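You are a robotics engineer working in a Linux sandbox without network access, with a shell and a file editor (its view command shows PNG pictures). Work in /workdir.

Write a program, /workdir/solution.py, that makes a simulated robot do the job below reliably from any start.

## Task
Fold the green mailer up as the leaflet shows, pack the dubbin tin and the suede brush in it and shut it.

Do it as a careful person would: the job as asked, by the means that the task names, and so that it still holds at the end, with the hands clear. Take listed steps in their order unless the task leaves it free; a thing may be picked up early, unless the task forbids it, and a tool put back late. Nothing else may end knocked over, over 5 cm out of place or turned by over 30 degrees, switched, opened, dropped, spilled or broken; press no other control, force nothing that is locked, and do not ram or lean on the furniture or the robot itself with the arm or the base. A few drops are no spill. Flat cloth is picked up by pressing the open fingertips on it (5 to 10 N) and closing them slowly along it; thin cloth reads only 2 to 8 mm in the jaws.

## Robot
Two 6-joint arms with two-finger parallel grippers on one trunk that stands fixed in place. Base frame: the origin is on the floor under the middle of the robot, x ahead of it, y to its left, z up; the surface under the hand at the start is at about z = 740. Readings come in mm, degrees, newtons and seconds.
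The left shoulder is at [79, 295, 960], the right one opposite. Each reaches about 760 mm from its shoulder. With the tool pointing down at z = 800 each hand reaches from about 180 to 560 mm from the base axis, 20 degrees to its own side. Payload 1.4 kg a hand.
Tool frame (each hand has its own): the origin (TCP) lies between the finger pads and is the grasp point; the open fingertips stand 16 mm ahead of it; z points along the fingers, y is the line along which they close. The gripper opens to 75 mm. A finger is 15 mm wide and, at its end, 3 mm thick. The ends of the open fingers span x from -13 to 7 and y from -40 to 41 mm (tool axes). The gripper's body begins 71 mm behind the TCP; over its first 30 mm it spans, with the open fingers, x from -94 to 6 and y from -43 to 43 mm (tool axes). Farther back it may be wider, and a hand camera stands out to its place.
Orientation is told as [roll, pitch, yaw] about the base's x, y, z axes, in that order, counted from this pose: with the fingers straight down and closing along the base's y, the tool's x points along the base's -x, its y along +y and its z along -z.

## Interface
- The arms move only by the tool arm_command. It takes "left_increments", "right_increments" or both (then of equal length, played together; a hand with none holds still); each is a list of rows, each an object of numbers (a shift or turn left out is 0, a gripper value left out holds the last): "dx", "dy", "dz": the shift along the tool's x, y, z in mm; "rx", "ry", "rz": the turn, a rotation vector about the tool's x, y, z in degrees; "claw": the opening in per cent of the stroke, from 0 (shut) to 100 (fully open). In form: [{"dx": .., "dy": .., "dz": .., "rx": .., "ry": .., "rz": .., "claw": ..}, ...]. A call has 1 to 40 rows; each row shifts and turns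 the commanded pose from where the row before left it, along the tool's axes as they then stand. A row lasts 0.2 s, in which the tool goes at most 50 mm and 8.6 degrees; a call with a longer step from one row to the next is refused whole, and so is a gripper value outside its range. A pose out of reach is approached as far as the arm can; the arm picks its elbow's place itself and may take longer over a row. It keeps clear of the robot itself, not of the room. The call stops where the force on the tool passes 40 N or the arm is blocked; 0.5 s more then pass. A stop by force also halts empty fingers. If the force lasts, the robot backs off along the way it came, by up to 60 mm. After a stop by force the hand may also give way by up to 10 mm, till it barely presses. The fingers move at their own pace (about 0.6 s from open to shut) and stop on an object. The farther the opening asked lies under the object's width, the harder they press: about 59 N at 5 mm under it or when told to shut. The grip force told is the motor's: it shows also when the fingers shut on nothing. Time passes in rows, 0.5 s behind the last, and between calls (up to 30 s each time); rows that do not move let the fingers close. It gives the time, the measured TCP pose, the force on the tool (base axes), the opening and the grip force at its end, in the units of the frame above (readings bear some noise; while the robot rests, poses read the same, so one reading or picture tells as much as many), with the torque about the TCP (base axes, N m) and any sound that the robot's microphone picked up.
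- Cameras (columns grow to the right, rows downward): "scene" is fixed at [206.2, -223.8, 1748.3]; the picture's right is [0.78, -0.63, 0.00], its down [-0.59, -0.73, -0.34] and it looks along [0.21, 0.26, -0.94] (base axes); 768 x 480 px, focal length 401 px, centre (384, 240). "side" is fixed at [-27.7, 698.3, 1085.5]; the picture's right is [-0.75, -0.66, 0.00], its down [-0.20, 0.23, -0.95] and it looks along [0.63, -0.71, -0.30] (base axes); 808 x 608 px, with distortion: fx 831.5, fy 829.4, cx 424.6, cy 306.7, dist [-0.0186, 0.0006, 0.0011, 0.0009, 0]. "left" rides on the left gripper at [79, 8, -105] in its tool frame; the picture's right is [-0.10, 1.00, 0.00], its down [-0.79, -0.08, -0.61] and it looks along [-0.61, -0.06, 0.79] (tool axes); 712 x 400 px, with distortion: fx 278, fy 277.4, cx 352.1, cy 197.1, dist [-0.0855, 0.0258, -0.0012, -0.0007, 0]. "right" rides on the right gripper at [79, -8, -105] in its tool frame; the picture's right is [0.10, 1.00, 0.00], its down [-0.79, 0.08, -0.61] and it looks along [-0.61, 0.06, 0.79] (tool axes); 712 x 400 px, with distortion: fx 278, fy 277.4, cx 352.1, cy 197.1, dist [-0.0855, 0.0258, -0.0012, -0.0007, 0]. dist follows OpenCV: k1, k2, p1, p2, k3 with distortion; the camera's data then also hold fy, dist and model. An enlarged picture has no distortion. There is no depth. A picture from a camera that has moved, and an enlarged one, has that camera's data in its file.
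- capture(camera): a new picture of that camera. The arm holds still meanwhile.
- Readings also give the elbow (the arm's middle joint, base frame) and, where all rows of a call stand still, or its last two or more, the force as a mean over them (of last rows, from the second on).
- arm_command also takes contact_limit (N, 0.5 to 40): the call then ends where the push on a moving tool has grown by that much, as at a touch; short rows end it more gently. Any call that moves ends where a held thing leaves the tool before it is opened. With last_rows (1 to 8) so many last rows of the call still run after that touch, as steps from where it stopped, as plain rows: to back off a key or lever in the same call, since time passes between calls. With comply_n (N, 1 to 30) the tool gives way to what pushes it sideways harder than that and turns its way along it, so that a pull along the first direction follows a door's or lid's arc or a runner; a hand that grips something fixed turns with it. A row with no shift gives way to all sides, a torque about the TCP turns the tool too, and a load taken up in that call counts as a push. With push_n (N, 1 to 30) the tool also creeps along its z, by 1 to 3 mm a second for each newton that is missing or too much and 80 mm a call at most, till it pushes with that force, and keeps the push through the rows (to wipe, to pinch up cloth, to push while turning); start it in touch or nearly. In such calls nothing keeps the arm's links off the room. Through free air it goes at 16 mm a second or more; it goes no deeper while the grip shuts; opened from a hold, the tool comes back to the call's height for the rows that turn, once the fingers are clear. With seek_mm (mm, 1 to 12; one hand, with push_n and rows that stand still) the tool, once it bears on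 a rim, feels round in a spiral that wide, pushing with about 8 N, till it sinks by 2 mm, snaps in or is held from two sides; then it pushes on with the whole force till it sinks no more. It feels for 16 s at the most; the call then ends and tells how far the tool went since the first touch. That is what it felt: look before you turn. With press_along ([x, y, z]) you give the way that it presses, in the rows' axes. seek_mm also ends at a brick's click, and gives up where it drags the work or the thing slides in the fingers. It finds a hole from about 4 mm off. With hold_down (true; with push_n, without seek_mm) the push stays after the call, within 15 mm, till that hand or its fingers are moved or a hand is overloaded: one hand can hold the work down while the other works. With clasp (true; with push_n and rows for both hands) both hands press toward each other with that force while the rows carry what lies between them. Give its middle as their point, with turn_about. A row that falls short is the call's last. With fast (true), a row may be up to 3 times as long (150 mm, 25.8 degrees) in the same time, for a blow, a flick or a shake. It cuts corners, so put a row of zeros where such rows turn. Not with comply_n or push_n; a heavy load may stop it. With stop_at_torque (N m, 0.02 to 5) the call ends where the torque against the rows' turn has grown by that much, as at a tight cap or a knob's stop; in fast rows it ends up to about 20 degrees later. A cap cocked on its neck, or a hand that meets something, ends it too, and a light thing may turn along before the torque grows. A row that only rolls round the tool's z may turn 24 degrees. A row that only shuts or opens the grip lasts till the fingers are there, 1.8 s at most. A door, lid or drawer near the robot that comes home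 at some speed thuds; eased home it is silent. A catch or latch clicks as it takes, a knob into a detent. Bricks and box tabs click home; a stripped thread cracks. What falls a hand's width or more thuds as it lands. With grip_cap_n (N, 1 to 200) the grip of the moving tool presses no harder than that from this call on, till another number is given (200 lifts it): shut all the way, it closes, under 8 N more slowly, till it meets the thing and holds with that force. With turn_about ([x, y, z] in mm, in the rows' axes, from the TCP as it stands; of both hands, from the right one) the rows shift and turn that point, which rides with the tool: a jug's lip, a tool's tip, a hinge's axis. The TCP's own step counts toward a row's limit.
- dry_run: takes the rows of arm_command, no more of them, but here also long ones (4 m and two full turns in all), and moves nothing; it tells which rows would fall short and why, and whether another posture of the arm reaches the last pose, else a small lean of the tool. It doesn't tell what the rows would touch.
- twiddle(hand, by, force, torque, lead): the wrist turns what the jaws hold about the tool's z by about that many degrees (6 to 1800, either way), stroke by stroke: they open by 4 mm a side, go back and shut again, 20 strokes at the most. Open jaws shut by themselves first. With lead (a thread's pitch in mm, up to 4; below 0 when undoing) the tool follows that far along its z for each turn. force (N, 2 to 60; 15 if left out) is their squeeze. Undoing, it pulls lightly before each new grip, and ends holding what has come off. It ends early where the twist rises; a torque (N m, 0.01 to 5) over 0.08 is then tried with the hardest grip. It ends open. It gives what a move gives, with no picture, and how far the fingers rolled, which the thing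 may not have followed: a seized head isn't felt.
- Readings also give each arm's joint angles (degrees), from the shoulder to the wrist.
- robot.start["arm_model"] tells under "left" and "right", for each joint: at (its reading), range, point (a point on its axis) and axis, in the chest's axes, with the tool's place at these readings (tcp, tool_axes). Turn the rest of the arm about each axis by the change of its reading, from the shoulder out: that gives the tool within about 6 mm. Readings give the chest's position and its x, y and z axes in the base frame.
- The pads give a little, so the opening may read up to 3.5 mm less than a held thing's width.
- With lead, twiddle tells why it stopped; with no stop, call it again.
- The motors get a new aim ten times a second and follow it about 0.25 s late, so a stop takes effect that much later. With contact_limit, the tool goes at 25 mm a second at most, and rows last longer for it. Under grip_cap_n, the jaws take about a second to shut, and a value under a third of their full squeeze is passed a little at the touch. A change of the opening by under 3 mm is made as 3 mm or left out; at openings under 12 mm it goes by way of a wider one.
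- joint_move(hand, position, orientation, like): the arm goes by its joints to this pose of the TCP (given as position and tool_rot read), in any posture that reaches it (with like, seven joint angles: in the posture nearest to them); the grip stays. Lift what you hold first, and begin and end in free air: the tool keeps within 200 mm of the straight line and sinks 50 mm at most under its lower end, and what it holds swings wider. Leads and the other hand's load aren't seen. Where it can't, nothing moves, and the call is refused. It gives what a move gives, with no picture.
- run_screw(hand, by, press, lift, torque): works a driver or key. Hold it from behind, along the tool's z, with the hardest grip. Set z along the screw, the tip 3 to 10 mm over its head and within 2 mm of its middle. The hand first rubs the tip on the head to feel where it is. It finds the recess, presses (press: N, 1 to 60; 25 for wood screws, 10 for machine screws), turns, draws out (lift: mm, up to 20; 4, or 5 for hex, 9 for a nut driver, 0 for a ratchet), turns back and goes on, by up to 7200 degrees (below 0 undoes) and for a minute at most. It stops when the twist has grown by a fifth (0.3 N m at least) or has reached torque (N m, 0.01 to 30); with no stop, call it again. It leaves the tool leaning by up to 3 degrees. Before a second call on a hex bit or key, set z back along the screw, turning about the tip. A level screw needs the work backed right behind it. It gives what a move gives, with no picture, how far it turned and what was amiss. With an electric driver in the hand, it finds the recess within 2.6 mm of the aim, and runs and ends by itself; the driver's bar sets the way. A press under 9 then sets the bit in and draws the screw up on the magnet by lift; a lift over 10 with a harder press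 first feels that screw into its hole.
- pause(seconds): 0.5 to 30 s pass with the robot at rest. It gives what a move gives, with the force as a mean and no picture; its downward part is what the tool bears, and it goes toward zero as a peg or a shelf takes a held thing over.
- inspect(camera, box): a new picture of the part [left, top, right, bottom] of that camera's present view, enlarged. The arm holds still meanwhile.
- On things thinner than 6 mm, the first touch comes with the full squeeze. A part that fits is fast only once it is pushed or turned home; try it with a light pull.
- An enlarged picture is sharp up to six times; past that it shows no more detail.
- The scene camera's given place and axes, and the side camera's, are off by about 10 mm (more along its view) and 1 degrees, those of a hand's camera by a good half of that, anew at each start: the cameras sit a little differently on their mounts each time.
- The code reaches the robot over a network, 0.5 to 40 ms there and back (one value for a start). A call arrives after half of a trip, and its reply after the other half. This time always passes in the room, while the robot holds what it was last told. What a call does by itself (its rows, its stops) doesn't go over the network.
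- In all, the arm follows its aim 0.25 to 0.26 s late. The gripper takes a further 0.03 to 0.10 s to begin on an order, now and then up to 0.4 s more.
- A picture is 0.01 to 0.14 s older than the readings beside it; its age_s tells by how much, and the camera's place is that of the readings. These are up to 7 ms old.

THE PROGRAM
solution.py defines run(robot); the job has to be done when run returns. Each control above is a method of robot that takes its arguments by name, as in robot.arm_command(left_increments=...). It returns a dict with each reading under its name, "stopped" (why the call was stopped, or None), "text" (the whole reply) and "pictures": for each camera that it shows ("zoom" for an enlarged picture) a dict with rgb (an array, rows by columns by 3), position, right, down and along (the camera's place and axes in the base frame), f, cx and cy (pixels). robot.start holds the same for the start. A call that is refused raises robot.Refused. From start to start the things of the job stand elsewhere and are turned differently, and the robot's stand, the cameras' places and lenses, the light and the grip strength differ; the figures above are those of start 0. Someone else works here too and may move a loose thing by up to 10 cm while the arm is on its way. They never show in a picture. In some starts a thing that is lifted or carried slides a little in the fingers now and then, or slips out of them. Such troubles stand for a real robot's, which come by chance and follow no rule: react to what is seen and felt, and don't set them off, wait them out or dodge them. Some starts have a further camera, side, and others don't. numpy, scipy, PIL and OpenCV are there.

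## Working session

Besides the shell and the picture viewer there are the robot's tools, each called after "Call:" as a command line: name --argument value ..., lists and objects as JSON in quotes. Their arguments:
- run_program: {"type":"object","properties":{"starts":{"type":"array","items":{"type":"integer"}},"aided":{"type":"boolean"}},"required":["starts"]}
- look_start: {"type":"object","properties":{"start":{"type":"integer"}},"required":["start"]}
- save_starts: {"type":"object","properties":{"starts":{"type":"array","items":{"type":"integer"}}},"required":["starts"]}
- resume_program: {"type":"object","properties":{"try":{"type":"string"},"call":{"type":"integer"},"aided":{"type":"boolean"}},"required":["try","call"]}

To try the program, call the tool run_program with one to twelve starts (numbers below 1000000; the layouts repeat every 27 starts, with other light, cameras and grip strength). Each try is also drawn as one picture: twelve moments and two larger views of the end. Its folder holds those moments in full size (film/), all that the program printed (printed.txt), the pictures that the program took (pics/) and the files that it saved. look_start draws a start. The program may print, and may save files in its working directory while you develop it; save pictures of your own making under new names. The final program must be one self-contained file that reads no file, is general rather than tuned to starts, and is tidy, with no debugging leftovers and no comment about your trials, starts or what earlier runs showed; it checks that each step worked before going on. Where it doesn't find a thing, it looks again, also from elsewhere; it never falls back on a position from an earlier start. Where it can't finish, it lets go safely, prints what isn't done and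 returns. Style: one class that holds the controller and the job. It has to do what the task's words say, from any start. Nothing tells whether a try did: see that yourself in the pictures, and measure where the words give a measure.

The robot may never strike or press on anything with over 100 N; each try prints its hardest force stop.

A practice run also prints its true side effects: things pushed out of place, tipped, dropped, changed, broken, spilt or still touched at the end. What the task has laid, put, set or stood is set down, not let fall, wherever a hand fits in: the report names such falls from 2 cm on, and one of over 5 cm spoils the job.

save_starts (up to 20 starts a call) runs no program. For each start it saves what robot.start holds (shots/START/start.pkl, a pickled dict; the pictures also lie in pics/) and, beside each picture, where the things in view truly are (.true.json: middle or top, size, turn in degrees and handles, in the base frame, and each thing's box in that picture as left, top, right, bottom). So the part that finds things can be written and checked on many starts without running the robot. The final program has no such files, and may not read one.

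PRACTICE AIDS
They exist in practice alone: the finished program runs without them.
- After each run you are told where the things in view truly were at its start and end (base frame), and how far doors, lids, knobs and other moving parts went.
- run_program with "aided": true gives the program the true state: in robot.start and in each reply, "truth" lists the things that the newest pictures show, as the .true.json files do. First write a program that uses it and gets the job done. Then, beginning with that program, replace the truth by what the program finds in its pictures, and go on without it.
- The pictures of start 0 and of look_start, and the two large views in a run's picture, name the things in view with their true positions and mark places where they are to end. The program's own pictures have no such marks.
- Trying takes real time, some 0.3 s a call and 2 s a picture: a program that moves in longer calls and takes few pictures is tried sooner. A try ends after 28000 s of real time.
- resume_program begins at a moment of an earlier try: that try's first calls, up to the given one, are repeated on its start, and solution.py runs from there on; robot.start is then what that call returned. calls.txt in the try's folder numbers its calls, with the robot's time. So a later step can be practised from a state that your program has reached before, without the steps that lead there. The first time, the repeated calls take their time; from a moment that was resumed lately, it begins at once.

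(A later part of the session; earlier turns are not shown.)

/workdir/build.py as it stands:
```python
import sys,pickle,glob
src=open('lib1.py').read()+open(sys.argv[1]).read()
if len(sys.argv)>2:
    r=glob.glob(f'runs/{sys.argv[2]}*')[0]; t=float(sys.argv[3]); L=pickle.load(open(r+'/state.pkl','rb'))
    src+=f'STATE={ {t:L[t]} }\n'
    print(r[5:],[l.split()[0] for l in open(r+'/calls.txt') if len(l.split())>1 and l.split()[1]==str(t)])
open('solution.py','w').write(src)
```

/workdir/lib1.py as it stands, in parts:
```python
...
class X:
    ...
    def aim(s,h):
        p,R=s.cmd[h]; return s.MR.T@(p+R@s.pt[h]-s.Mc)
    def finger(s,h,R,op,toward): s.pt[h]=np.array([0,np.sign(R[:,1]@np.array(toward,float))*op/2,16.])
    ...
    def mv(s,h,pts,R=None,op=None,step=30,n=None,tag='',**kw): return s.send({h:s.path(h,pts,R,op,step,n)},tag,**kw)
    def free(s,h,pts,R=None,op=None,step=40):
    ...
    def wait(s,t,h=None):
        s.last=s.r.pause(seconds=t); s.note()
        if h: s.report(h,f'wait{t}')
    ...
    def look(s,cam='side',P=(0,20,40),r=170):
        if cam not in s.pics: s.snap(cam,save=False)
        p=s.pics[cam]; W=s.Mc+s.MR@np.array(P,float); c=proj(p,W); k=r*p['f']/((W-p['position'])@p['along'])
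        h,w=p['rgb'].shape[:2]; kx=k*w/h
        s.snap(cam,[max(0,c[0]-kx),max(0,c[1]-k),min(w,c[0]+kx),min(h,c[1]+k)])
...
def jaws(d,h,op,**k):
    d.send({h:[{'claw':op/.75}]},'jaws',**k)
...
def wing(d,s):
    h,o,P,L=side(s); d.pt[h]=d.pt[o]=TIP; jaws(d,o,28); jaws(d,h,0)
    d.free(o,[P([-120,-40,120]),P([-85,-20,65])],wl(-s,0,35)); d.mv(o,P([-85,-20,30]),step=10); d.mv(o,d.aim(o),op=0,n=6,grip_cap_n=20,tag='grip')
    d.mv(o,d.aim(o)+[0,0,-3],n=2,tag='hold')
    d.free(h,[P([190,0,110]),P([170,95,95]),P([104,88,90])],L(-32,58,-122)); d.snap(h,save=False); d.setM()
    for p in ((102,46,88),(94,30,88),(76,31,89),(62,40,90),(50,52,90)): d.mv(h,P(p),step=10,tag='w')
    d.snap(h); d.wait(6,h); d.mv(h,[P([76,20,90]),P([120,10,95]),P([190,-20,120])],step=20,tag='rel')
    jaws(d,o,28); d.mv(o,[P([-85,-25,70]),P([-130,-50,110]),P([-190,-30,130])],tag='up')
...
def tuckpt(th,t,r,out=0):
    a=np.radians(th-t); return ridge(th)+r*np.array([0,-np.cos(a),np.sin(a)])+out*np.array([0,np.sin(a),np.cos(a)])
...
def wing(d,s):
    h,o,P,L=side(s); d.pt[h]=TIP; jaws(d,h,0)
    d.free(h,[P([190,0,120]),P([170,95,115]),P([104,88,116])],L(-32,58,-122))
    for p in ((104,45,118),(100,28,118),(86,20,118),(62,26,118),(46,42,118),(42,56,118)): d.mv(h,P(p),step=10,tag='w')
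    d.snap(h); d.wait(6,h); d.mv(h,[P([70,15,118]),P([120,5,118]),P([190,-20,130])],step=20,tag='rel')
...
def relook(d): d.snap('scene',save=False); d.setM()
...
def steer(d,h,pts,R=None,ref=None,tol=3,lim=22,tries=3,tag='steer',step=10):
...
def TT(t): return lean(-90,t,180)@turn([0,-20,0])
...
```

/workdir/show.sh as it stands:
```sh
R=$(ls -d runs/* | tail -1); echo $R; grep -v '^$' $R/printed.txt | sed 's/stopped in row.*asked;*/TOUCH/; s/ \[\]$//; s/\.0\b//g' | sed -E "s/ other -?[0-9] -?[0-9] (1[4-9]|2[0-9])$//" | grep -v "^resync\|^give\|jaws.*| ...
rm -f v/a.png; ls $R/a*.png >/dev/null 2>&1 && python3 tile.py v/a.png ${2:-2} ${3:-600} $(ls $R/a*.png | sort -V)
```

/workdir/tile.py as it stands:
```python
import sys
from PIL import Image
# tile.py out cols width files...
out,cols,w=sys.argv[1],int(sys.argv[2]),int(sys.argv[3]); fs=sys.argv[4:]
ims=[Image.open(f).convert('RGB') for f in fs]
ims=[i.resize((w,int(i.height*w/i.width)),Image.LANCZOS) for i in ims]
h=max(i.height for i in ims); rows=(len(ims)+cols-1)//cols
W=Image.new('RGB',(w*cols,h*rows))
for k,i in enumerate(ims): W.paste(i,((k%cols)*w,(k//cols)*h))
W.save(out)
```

```bash
cd /workdir && sh show.sh 170 2 600 | sed 's/ other.*//'
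```

```text
runs/064_start1
[551] jaws r at 193 -28 140.2 e(0 0 0) F(-0 -0 1) op60 | lid=-4 tuck=-7 lfe=90 rfe=90 LO=90 LT=80 LI=99 RO=90 RT=80 RI=99 lw=-1 rw=-2 M=(432,-8,741,-91,0) 
[558.8] over r at 11 39 134 e(-1 2 3) F(-1 3 -0) op60 | lid=0 B=89 F=89 
[560.3] steer1 r at 9 40 136.5 e(1 -0 2) F(-2 3 -0) op60 |  
[562.4] grip r at 10 41 136.7 e(1 -1 2) F(-2 3 -0) op2 | lid=10 tuck=-2 rw=-1 B=90 M=(434,-9,742,-88,0) 
[563.3] press r at 12 38 135.7 e(3 -4 -4) F(-2 1 6) op2 | lid=11 M=(434,-10,742,-88,0) 
[565.1] jaws l at -193 -23 140.1 e(0 -0 -0) F(0 2 -1) op46 | M=(433,-10,742,-88,0) 
[571] steer0 l at -105 57 112.3 e(-0 2 -3) F(-1 0 1) op43 |  
[572.9] a1 l at -104 34 110.9 e(2 -6 0) F(-0 4 -2) op43 | lw=9 M=(432,-11,741,-87,0) 
[574.5] a1 l at -96 18 110.5 e(7 -8 4) F(-4 4 -2) op43 | lid=10 tuck=-3 lw=47 
[576.2] a1 l at -78 15 116.2 e(4 -2 -1) F(-3 -4 0) op43 | lw=97 M=(432,-11,742,-87,0) 
[578.7] wait2 l at -78 16 115.8 e(4 -3 -0) F(-3 -3 0) op43 | lw=96 M=(432,-11,741,-87,0) 
[579.6] out l at -127 29 115.9 e(2 -7 -4) F(0 -3 -0) op43 | lw=53 
[580.5]  l at -128 50 115.5 e(3 -6 -3) F(1 -2 -0) op43 |  
[582.2] b1 l at -115 46 114.7 e(1 -2 -2) F(0 -1 -0) op43 |  
[584.4] b1 l at -64 44 112.2 e(1 3 -1) F(-2 -5 -0) op43 | lw=131 M=(435,-14,742,-88,0) 
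[585.7] half l at -56 42 111.9 e(1 5 -1) F(-2 -1 0) op26 | lid=11 tuck=-2 lw=152 M=(437,-14,742,-89,0) 
[588.4] pinch l at -54 44 112.4 e(-1 3 -2) F(-2 -2 -1) op7 | lid=10 lw=172 M=(438,-15,742,-89,0) 
[595] wait6 l at -54 45 112.4 e(-1 3 -2) F(-3 -2 0) op7 | M=(438,-15,741,-89,0) 
[595.9] jaws l at -54 45 112.8 e(-1 3 -2) F(0 -2 -1) op40 | lid=11 lw=142 
[598.2] rel l at -201 5 128.5 e(1 -5 1) F(1 1 -2) op40 | lw=102 B=91 M=(438,-14,741,-89,0) 
[599.3] jaws r at 14 36 133.7 e(1 -4 -2) F(1 -1 0) op44 | lid=4 tuck=-6 
[600.4] up r at 45 25 202.6 e(2 -3 1) F(0 0 -1) op44 |  
[613.3] over l at -13 37 136.8 e(3 4 0) F(0 -0 2) op60 |  
[614] steer0 l at -8 42 136.5 e(2 2 1) F(-1 -2 -1) op60 |  
[616.2] grip l at -8 42 136.2 e(1 2 1) F(-2 -2 -0) op2 | lid=10 tuck=-2 B=90 F=90 M=(445,-13,742,-91,0) 
[617.1] press l at -10 41 133.9 e(-1 -3 -4) F(3 1 8) op2 | lid=11 
[617.8] jaws r at 197 -20 151.6 e(1 -1 -2) F(0 -0 1) op44 |  
[625.1] steer2 r at 104 59 114.1 e(2 -0 -3) F(-0 0 0) op44 | M=(445,-13,741,-91,0) 
[627] a1 r at 105 34 110.7 e(-1 -5 1) F(1 4 -2) op45 | lid=12 rw=10 
[628.8] a1 r at 95 18 108.2 e(-4 -4 8) F(4 4 -2) op45 | rw=47 
[630.5] a1 r at 77 15 114.7 e(-2 -1 3) F(2 -2 1) op44 | rw=96 
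[633] wait2 r at 77 15 114.9 e(-2 -1 3) F(2 -2 0) op44 | M=(445,-12,741,-91,0) 
[633.9] out r at 125 29 112.2 e(0 -7 -0) F(-1 -3 1) op44 | rw=52 M=(445,-12,742,-91,0) 
[634.8]  r at 123 47 110.8 e(2 -3 1) F(-1 -1 1) op44 |  
[636.3] b1 r at 116 46 115.1 e(1 -1 0) F(-0 -1 0) op44 | M=(445,-12,741,-91,0) 
[638.8] b1 r at 66 44 114.3 e(-2 4 1) F(3 -4 1) op45 | rw=124 M=(448,-11,741,-90,0) 
[640] half r at 59 42 114 e(-4 6 1) F(4 -2 0) op26 | rw=143 M=(450,-9,742,-90,0) 
[642.7] pinch r at 57 47 114.7 e(-2 1 1) F(1 -7 0) op7 | tuck=-1 rw=172 M=(453,-9,742,-89,0) 
[649.2] wait6 r at 57 48 114.8 e(-1 0 1) F(2 -6 0) op7 | lid=11 M=(453,-8,742,-89,0) 
[650.1] jaws r at 57 48 115.1 e(-1 0 0) F(1 -1 -0) op40 | lid=12 tuck=-2 rw=137 M=(453,-9,741,-89,0) 
[652.4] rel r at 200 1 124.9 e(0 -1 5) F(0 -1 -1) op40 | rw=102 M=(454,-9,742,-89,0) 
[657.5] turn l at -43 -26 135.1 e(3 0 -0) F(-3 -2 1) op2 | lid=11 tuck=-3 LT=81 LI=98 B=92 M=(433,0,742,-5,0) 
[658.6] jaws l at -8 32 134.2 e(1 -3 0) F(-2 1 0) op44 | lid=4 tuck=-6 B=91 M=(433,1,741,-4,0) 
[659.8] up l at -35 20 201.2 e(-4 3 5) F(0 -0 -0) op44 | M=(433,0,741,-4,0) 
[667.1] stop l at -3 59 37.4 e(3 -1 -1) F(-1 0 1) op0 |  
[676.2]  r at -2 42 163.8 e(2 4 3) F(1 3 1) op50 |  
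[678.4] steer2 r at 2 49 170.6 e(-1 -1 2) F(-3 -1 -1) op50 |  
[681.5] grip r at 2 45 170.5 e(-1 3 2) F(1 1 0) op2 | lid=6 tuck=0 M=(434,4,742,-2,0) 
[682.8] bend30 r at 1 37 166.4 e(-1 6 -1) F(-1 -2 9) op2 | lid=16 tuck=17 B=90 M=(433,3,746,-3,5) 
[684.1] bend55 r at 1 38 164.5 e(-1 4 -3) F(-2 -1 5) op2 | lid=14 tuck=45 M=(433,3,747,-3,6) 
[685.5] bend80 r at 0 41 161.6 e(-0 2 -5) F(-0 -1 5) op2 | lid=10 tuck=73 M=(433,3,747,-2,6) 
[686.4] bend94 r at 0 41 159.3 e(-0 3 -6) F(-2 -1 5) op2 | lid=8 tuck=88 M=(433,2,747,-3,6) 
[692.9] wait6 r at 1 41 159.8 e(-1 3 -6) F(-1 -1 6) op2 | lid=7 M=(433,2,746,-3,4) 
[694.2] back r at 5 39 168.3 e(-5 -1 -9) F(1 -0 2) op2 | lid=6 tuck=59 M=(444,4,744,-3,2) 
[695.1] jaws r at 2 35 159.5 e(-2 3 0) F(-0 -0 -1) op30 | lid=4 tuck=50 M=(443,3,741,-3,0) 
[696.1] off r at -14 -12 182.3 e(-5 4 0) F(2 2 -1) op30 |  
[697] steer0 l at 1 57 35.6 e(1 -2 3) F(-3 -0 1) op0 |  
[704.4] steer2 r at -2 40 170 e(1 4 6) F(3 3 1) op0 | lid=5 
[705.3] c0 r at -1 26 166.6 e(2 3 5) F(2 4 1) op0 | lid=11 
[706.2] c0 r at -0 10 160.9 e(2 2 5) F(2 2 1) op0 | lid=19 
[707.3] c0 r at -0 -11 150.7 e(2 2 3) F(2 3 1) op0 | lid=28 B=91 
[709.2] c1 r at 2 -24 138.2 e(1 4 3) F(-4 -2 2) op0 | lid=36 tuck=58 B=92 M=(446,3,741,-3,0) 
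[711.2] c1 r at 3 -36 115.4 e(-3 3 1) F(2 -4 2) op0 | lid=48 tuck=73 B=91 M=(448,6,741,-2,0) 
[713.1] c1 r at 1 -44 93.1 e(-6 5 -2) F(1 -4 4) op0 | lid=60 tuck=80 M=(448,7,741,-3,0) 
[714.7] c1 r at 2 -37 81.4 e(-4 6 1) F(-1 -4 2) op0 | lid=50 tuck=106 B=90 M=(446,10,741,-4,0) 
[716.2] c1 r at 0 -42 71.7 e(-2 5 4) F(1 1 0) op0 | lid=32 tuck=52 M=(446,7,741,-4,0) 
[717.1] c0 r at -2 -45 61.5 e(-1 5 3) F(0 0 1) op0 |  
[718] rel r at 1 -64 66.2 e(-4 2 2) F(2 1 -2) op0 | lbe=90 
[720] over r at 1 -31 105.3 e(-1 1 -0) F(-2 -1 1) op0 | lid=31 
[723.5] press r at -0 -29 33.7 e(0 -1 -4) F(-2 -1 6) op0 | lid=34 tuck=93 M=(446,6,741,-4,0) 
[724.2] more r at 0 -27 32.1 e(-0 -3 -5) F(-2 -3 9) op0 | lid=35 tuck=96 M=(447,6,741,-4,0) 
[729.7] wait5 r at 1 -27 31.9 e(-1 -3 -5) F(-3 -2 8) op0 | tuck=97 
[732.4] up r at 3 -38 126.9 e(-3 0 3) F(-1 1 -3) op0 | lid=32 tuck=53 F=89 
[733.9]  l at -1 162 76.1 e(1 -2 4) F(-1 1 -1) op0 |  
[744.4] wait10 r at 2 -39 127.6 e(-2 1 2) F(0 0 -1) op0 |  
END lid=32 tuck=53 lfe=90 rfe=90 LO=90 LT=81 LI=98 RO=90 RT=80 RI=99 lw=102 rw=102 B=90 F=89 lbe=90 M=(447,6,741,-4,0)
```

View /workdir/v/a.png

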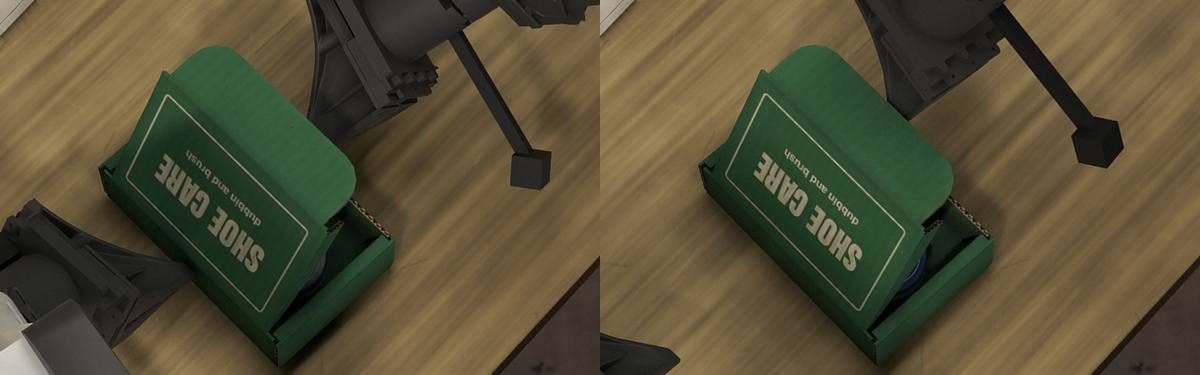

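```bash
cd /workdir
cat >> lib1.py <<'EOF'
def close(d):
    h='right'; op=30; jaws(d,h,op); th=180-d.A['lid']-d.A['B']; t=d.A['tuck']; R=TT; d.finger(h,R(30),op,(0,-1,0))
    d.free(h,[tuckpt(th,t,60,40),tuckpt(th,t,26,25)],R(max(14,t-th+25))); steer(d,h,[tuckpt(th,t,26,12)],tol=2)
    W=[(a,b) for a,b in ((82,t+3),(70,t+4),(57,t+6),(50,72),(45,88),(41,104),(36,117),(28,123),(20,120),(15,114)) if a<th]
    steer(d,h,[tuckpt(a,b,28,2) for a,b in W],[R(min(55,max(14,b-a+25))) for a,b in W],ref='left',tag='c',tries=2)
    d.look('scene',(0,0,50),130)
    d.mv(h,d.aim(h)+[0,-12,0],op=36,tag='rel')
    for i in range(8):
        d.mv(h,d.aim(h)+[0,-1,-4],tag='down')
    d.wait(5,h); d.mv(h,d.aim(h)+[0,-20,70],step=10,tag='up'); d.mv('left',[0,160,80]); d.wait(10,h); d.look('scene',(0,0,50),130)
EOF
cat > e5.py <<'EOF'
def go(d):
    relook(d); d.free('right',[0,-130,170]); d.free('left',[0,85,36]); steer(d,'left',[[0,52,36]],tol=2); relook(d); close(d)
EOF
python3 build.py e5.py 064 744.4
```

```text
Traceback (most recent call last):
  File "/workdir/build.py", line 5, in <module>
    src+=f'STATE={ {t:L[t]} }\n'
                      ~^^^
KeyError: 744.4
```

```bash
cd /workdir && python3 build.py e5.py 064 733.9
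```

```text
064_start1 ['480']
```

Call:
resume_program --try "064_start1" --call 480 --aided true

```text
start 1: the program ran to its end; ended at 784 s after 41 calls; force stops 0; side effects: none; picture: runs/065_start1/film.png
truly, at the start (base frame, mm): green mailer middle [440.0, 87.0, 741.0], turned -177.0 degrees; dubbin tin middle [496.0, 318.0, 750.0], turned -97.0 degrees; green mailer inside top [440.0, 83.0, 743.0], turned -177.0 degrees; suede brush middle [582.0, -161.0, 752.0], turned -90.0 degrees; boot stud middle [458.0, -550.0, 870.0], turned -90.0 degrees; scrap tray middle [410.0, -415.0, 752.0], turned -90.0 degrees; worn stud middle [502.0, -550.0, 866.0], turned -90.0 degrees; green mailer tuck flap middle [453.0, -140.0, 741.0], turned to -0.0 degrees (shut 90.0, open 0.0); green mailer right lid wing middle [355.0, -74.0, 741.0], turned to 0.0 degrees (shut 90.0, open 0.0); green mailer right front ear middle [328.0, 157.0, 741.0], turned to -0.0 degrees (shut 90.0, open 0.0); green mailer lid middle [449.0, -67.0, 741.0], turned to -0.0 degrees (shut 90.0, open 0.0)
truly, at the end (base frame, mm): green mailer middle [447.0, -7.0, 741.0], turned -3.0 degrees; dubbin tin middle [408.0, -5.0, 753.0], turned -14.0 degrees; green mailer inside top [448.0, -3.0, 743.0], turned -3.0 degrees; suede brush middle [481.0, -13.0, 755.0], turned -93.0 degrees; green mailer tuck flap middle [445.0, -57.0, 791.0], turned to 99.9 degrees (shut 90.0, open 0.0); green mailer front wall middle [444.0, -61.0, 766.0], turned to 90.2 degrees (shut 90.0, open 0.0); green mailer lid middle [448.0, -6.0, 801.0], turned to 76.7 degrees (shut 90.0, open 0.0); green mailer left lid wing middle [375.0, -6.0, 785.0], turned to 105.6 degrees (shut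 90.0, open 0.0); green mailer left front ear middle [361.0, -33.0, 765.0], turned to 89.5 degrees (shut 90.0, open 0.0); green mailer left wall top middle [362.0, -3.0, 791.0], turned to 80.6 degrees (shut 90.0, open 0.0); green mailer right lid wing middle [521.0, -15.0, 785.0], turned to 102.0 degrees (shut 90.0, open 0.0); green mailer right front ear middle [531.0, -42.0, 765.0], turned to 89.5 degrees (shut 90.0, open 0.0); green mailer right wall top middle [533.0, -12.0, 791.0], turned to 80.3 degrees (shut 90.0, open 0.0); green mailer left inner wall middle [366.0, -3.0, 768.0], turned to 98.4 degrees (shut 90.0, open 0.0); green mailer left outer wall middle [359.0, -2.0, 766.0], turned to 89.5 degrees (shut 90.0, open 0.0); green mailer right inner wall middle [529.0, -12.0, 768.0], turned to 98.7 degrees (shut 90.0, open 0.0)
truly, parts that move: green mailer tuck flap turns from 90 (shut) to 0 (open) degrees: -0 at the start, -7.1 to 116 on the way, 99.9 at the end; green mailer right lid wing turns from 90 (shut) to 0 (open) degrees: 0 at the start, -1.5 to 172 on the way, 102 at the end; green mailer right front ear turns from 90 (shut) to 0 (open) degrees: -0 at the start, -0 to 89.5 on the way, 89.5 at the end; green mailer lid turns from 90 (shut) to 0 (open) degrees: -0 at the start, -4 to 77 on the way, 76.7 at the end; green mailer left lid wing turns from 90 (shut) to 0 (open) degrees: -0.8 at the start, -0.8 to 172 on the way, 105.6 at the end; green mailer left wall top turns from 90 (shut) to 0 (open) degrees: 80.5 at the start, 80.5 to 80.6 on the way, 80.6 at the end; green mailer right wall top turns from 90 (shut) to 0 (open) degrees: 80.1 at the start, 80.1 to 80.3 on the way, 80.3 at the end; green mailer left front ear turns from 90 (shut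) to 0 (open) degrees: 89.5 at the start, 89.5 to 89.5 on the way, 89.5 at the end
```

```bash
cd /workdir && sh show.sh 190 2 600
```

```text
runs/065_start1
restored
[741.6] steer1 l at 2 51 36.6 e(2 -2 -1) F(-2 0 1) op0 | F=89 B=90 lid=32 tuck=53 lfe=90 rfe=90 LO=90 LT=81 LI=98 RT=80 lw=102 rw=102 RO=90 RI=99 M=(446,1,741,-4,0) 
[746.8] steer1 r at 0 -27 151.9 e(7 2 -2) F(-3 -2 -0) op30 |  
[748.5] c1 r at 2 -29 139.3 e(5 4 2) F(0 -1 -1) op30 | lid=36 tuck=59 M=(447,1,741,-3,0) 
[750.4] c1 r at 3 -36 127.2 e(4 3 0) F(-2 -2 0) op30 | lid=41 tuck=69 M=(448,1,741,-3,0) 
[751.5] c0 r at 2 -43 105.4 e(3 5 1) F(0 -2 3) op30 | lid=51 tuck=82 M=(448,2,741,-3,0) 
[753.2] c1 r at 1 -38 95.2 e(1 4 -3) F(-0 -4 4) op30 | lid=54 tuck=98 M=(448,3,741,-3,0) 
[754.1] c0 r at -1 -37 82.7 e(2 5 -1) F(-0 -5 5) op30 | lid=57 tuck=109 M=(448,4,741,-3,0) 
[755] c0 r at -1 -35 70.4 e(4 4 -0) F(-1 -5 4) op30 | lid=64 tuck=116 
[755.9] c0 r at -1 -37 57.3 e(5 2 0) F(-1 -4 4) op30 | lid=72 tuck=114 
[757.4] c1 r at 1 -42 51.2 e(5 -1 -3) F(-2 -1 4) op30 | F=90 B=91 lid=76 tuck=112 
[758.9] rel r at 3 -50 51.1 e(3 -4 -3) F(0 1 -1) op37 | F=89 tuck=100 lbe=90 M=(448,2,741,-4,0) 
[759.6] down r at 3 -52 48.7 e(3 -3 -5) F(-1 -1 5) op37 |  
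[760.3] down r at 3 -52 48 e(4 -5 -8) F(-1 -1 6) op37 | F=90 
[761.2] down r at 3 -52 47.3 e(3 -6 -12) F(-0 -2 7) op37 |  
[761.9] down r at 3 -50 46.4 e(4 -8 -15) F(-2 -3 10) op37 | F=91 tuck=101 
[762.7] down r at 3 -50 46.1 e(4 -9 -18) F(-3 -4 11) op37 |  
[763.4] down r at 2 -50 45.5 e(4 -11 -22) F(-3 -5 14) op36 | F=92 
[764.1] down r at 3 -49 43.6 e(3 -12 -24) F(-2 -6 12) op38 | F=91 M=(448,3,741,-3,0) 
[764.8] down r at 3 -49 42.9 e(3 -13 -27) F(-3 -4 15) op38 | lid=77 
[770.3] wait5 r at 3 -49 42.5 e(3 -13 -27) F(-2 -3 12) op38 | tuck=100 lw=105 
[772.5] up r at 3 -82 85.2 e(3 0 1) F(-1 1 -2) op37 | F=90 lw=106 M=(447,-7,741,-3,0) 
[773.8]  l at 2 161 75 e(-2 -1 5) F(1 0 -2) op0 |  
[784.3] wait10 r at 2 -83 85.1 e(4 0 1) F(2 1 -2) op37 |  
END F=90 B=91 lid=77 tuck=100 lfe=90 rfe=90 LO=90 LT=81 LI=98 RT=80 lw=106 rw=102 RO=90 RI=99 lbe=90 M=(447,-7,741,-3,0)
```

View /workdir/v/a.png

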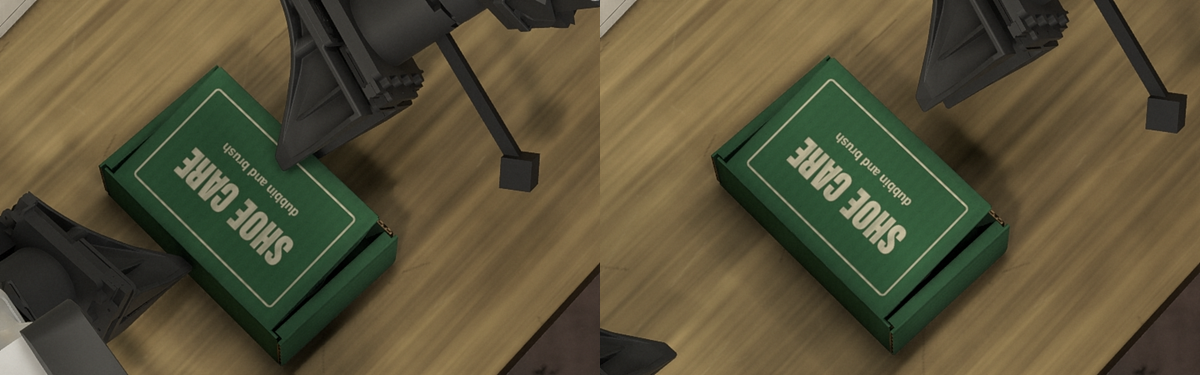

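```bash
cd /workdir
cat >> lib1.py <<'EOF'
def inside(d):
    for n in ('dubbin tin','suede brush'):
        if n in d.T: print(n,d.MR.T@(np.array(d.T[n]['centre'])-d.Mc),d.T[n]['yaw']-d.m['yaw'],d.T[n]['tilt'])
def presslid(d):
    h='right'; d.pt[h]=TIP; d.free(h,[[0,-80,120],[0,-36,95]],TT(12),0)
    d.mv(h,[0,-36,30],step=5,contact_limit=8,tag='press')
    for i in range(3): d.mv(h,d.aim(h)+[0,0,-2],tag='more')
    d.wait(5,h); d.mv(h,[0,-38,130],step=10,tag='up'); d.wait(10,h); relook(d); inside(d); d.look('scene',(0,0,50),130)
EOF
cat > e5.py <<'EOF'
def go(d):
    relook(d); inside(d); presslid(d)
EOF
python3 build.py e5.py 065 773.8
```

```text
065_start1 ['519']
```

Call:
resume_program --try "065_start1" --call 519 --aided true

```text
start 1: the program ran to its end; ended at 800 s after 13 calls; force stops 0; side effects: none; picture: runs/066_start1/film.png
truly, at the start (base frame, mm): green mailer middle [440.0, 87.0, 741.0], turned -177.0 degrees; dubbin tin middle [496.0, 318.0, 750.0], turned -97.0 degrees; green mailer inside top [440.0, 83.0, 743.0], turned -177.0 degrees; suede brush middle [582.0, -161.0, 752.0], turned -90.0 degrees; boot stud middle [458.0, -550.0, 870.0], turned -90.0 degrees; scrap tray middle [410.0, -415.0, 752.0], turned -90.0 degrees; worn stud middle [502.0, -550.0, 866.0], turned -90.0 degrees; green mailer tuck flap middle [453.0, -140.0, 741.0], turned to -0.0 degrees (shut 90.0, open 0.0); green mailer right lid wing middle [355.0, -74.0, 741.0], turned to 0.0 degrees (shut 90.0, open 0.0); green mailer right front ear middle [328.0, 157.0, 741.0], turned to -0.0 degrees (shut 90.0, open 0.0); green mailer lid middle [449.0, -67.0, 741.0], turned to -0.0 degrees (shut 90.0, open 0.0)
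truly, at the end (base frame, mm): green mailer middle [447.0, -7.0, 741.0], turned -3.0 degrees; green mailer tuck flap middle [445.0, -57.0, 790.0], turned to 99.1 degrees (shut 90.0, open 0.0); green mailer lid middle [448.0, -5.0, 801.0], turned to 77.6 degrees (shut 90.0, open 0.0); green mailer front wall middle [444.0, -61.0, 766.0], turned to 90.0 degrees (shut 90.0, open 0.0); green mailer left lid wing middle [376.0, -6.0, 785.0], turned to 108.3 degrees (shut 90.0, open 0.0); green mailer left wall top middle [362.0, -3.0, 791.0], turned to 80.6 degrees (shut 90.0, open 0.0); green mailer right lid wing middle [521.0, -14.0, 784.0], turned to 102.0 degrees (shut 90.0, open 0.0); green mailer right wall top middle [533.0, -12.0, 791.0], turned to 80.3 degrees (shut 90.0, open 0.0); green mailer back wall middle [450.0, 46.0, 766.0], turned to 90.9 degrees (shut 90.0, open 0.0); green mailer left inner wall middle [366.0, -3.0, 768.0], turned to 98.4 degrees (shut 90.0, open 0.0); green mailer left outer wall middle [359.0, -2.0, 766.0], turned to 89.5 degrees (shut 90.0, open 0.0); green mailer right inner wall middle [529.0, -12.0, 768.0], turned to 98.7 degrees (shut 90.0, open 0.0); green mailer right outer wall middle [536.0, -12.0, 766.0], turned to 89.5 degrees (shut 90.0, open 0.0); green mailer left back ear middle [364.0, 27.0, 764.0], turned to 89.5 degrees (shut 90.0, open 0.0); leaflet middle [786.0, -74.0, 873.0], turned -86.0 degrees; scrap tray middle [410.0, -415.0, 752.0], turned -90.0 degrees
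truly, parts that move: green mailer tuck flap turns from 90 (shut) to 0 (open) degrees: -0 at the start, -0 to 116 on the way, 99.1 at the end; green mailer right lid wing turns from 90 (shut) to 0 (open) degrees: 0 at the start, 0 to 102 on the way, 102 at the end; green mailer right front ear turns from 90 (shut) to 0 (open) degrees: -0 at the start, -0 to -0 on the way, -0 at the end; green mailer lid turns from 90 (shut) to 0 (open) degrees: -0 at the start, -0 to 77.7 on the way, 77.6 at the end; green mailer left lid wing turns from 90 (shut) to 0 (open) degrees: 102.1 at the start, 101.5 to 108.3 on the way, 108.3 at the end; green mailer front wall turns from 90 (shut) to 0 (open) degrees: 89.4 at the start, 89.4 to 91.6 on the way, 90 at the end; green mailer left wall top turns from 90 (shut) to 0 (open) degrees: 80.6 at the start, 80.6 to 80.6 on the way, 80.6 at the end; green mailer back wall turns from 90 (shut) to 0 (open) degrees: 90.2 at the start, 90.2 to 91.2 on the way, 90.9 at the end
```

```bash
cd /workdir && sh show.sh 190 2 600
```

```text
runs/066_start1
restored
dubbin tin [-39.1  -0.   13. ] -11 0
suede brush [34.3 -4.2 15. ] -90 0
[780.2] press r at -1 -36 75.6 e(1 -0 -46) F(-1 -1 4) op0 | F=90 B=91 lid=77 tuck=100 LO=90 LT=81 LI=98 RO=90 RT=80 RI=99 lw=106 rw=102 lbe=90 M=(447,-7,741,-3,0) stopped i
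[781] more r at -1 -36 75.6 e(0 0 -2) F(-0 0 5) op0 |  
[781.7] more r at -1 -36 75.1 e(1 -0 -3) F(1 -1 8) op0 | tuck=99 
[782.4] more r at -1 -36 74.6 e(1 -0 -5) F(-2 -2 8) op0 | lw=107 
[787.9] wait5 r at -1 -36 74.1 e(1 0 -4) F(-1 -1 6) op0 | lid=78 lw=108 
[789.9] up r at 3 -36 127.5 e(-3 -2 3) F(-0 -0 -1) op0 |  
[800.4] wait10 r at 2 -37 128.2 e(-2 -1 2) F(1 0 -1) op0 |  
dubbin tin [-37.1   0.1  13. ] -11 0
suede brush [34.3 -4.2 15. ] -90 0
END F=90 B=91 lid=78 tuck=99 LO=90 LT=81 LI=98 RO=90 RT=80 RI=99 lw=108 rw=102 lbe=90 M=(447,-7,741,-3,0)
```

View /workdir/v/a.png

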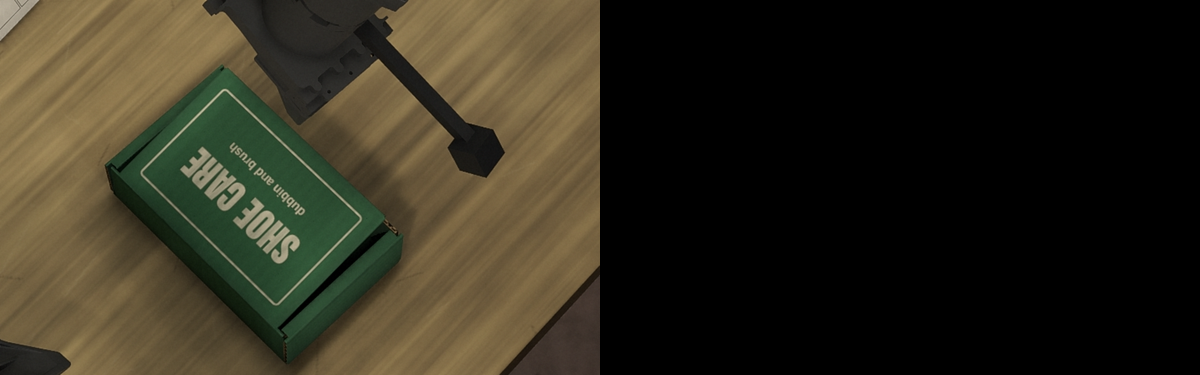

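```bash
cd /workdir
python3 - <<'EOF'
import glob,pickle,numpy as np
from PIL import Image
L=[]
for f in sorted(glob.glob('runs/*/a*.pkl')):
    try: p,last,tr=pickle.load(open(f,'rb'))
    except Exception as e: continue
    L.append((f,p['rgb'].shape,round(p['f'])))
import collections
print(collections.Counter((s,) for f,s,ff in L))
print([f[5:8]+f[-7:-4] for f,s,ff in L if s[:2]==(400,712) and ff==278])
p,last,tr=pickle.load(open('runs/055_start1/a0.pkl','rb')); print({k:v for k,v in p.items() if k!='rgb'})
EOF
python3 tile.py v/a.png 3 430 shots/{2,3,5,7,11,13}/pics/*left.png shots/{2,3,5,7,11,13}/pics/*scene.png
```

```text
Counter({((400, 712, 3),): 124, ((609, 808, 3),): 43, ((480, 768, 3),): 14, ((398, 712, 3),): 10})
['006/a0', '006/a1', '006/a2', '006/a3', '006/a5', '007/a0', '007/a1', '007/a2', '007/a3', '008/a0', '008/a1', '008/a2', '008/a3', '008/a4', '009/a0', '009/a1', '010/a0', '015/a0', '018/a0', '022/a0', '023/a0', '026/a0', '027/a0', '028/a0', '028/a1', '030/a0', '030/a1', '031/a0', '031/a1', '032/a0', '032/a1', '033/a0', '035/a1', '035/a2', '036/a0', '036/a1', '037/a0', '037/a1', '038/a0', '038/a1', '038/a2', '038/a3', '038/a4', '038/a5', '039/a0', '039/a1', '039/a2', '039/a3', '039/a4', '039/a5', '040/a0', '040/a1', '040/a2', '040/a3', '040/a4', '040/a5', '041/a0', '041/a1', '041/a2', '041/a3', '041/a4', '041/a5', '042/a0', '042/a1', '042/a2', '042/a3', '042/a4', '042/a5', '043/a0', '043/a1', '043/a2', '043/a3', '043/a4', '043/a5', '044/a0', '044/a1', '044/a2', '044/a3', '044/a4', '044/a5', '045/a0', '045/a1', '045/a2', '045/a3', '045/a4', '046/a0', '047/a0', '047/a1', '047/a2', '047/a3', '048/a0', '048/a1', '048/a2', '049/a0', '049/a1', '052/a0', '052/a1', '052/a2', '053/a0', '053/a1', '054/a0', '054/a1', '054/a2', '054/a3', '054/a4', '054/a5', '054/a6',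 '054/a7', '054/a8', '055/a0', '055/a1', '055/a2', '055/a3', '055/a4', '055/a5', '055/a6', '055/a7', '055/a8', '056/a0', '056/a1', '056/a2', '056/a3', '056/a4', '057/a0']
{'position': array([303.2, -51.2, 888.9]), 'right': array([-0.0704,  0.9967, -0.0383]), 'down': array([0.3424, 0.0601, 0.9376]), 'along': array([ 0.9369,  0.0529, -0.3455]), 'f': 278.0, 'cx': 352.1, 'cy': 197.1, 'fy': 277.4, 'dist': array([-0.0855,  0.0258, -0.0012, -0.0007,  0.    ]), 'model': 'radial', 'age_s': 0.022}
```

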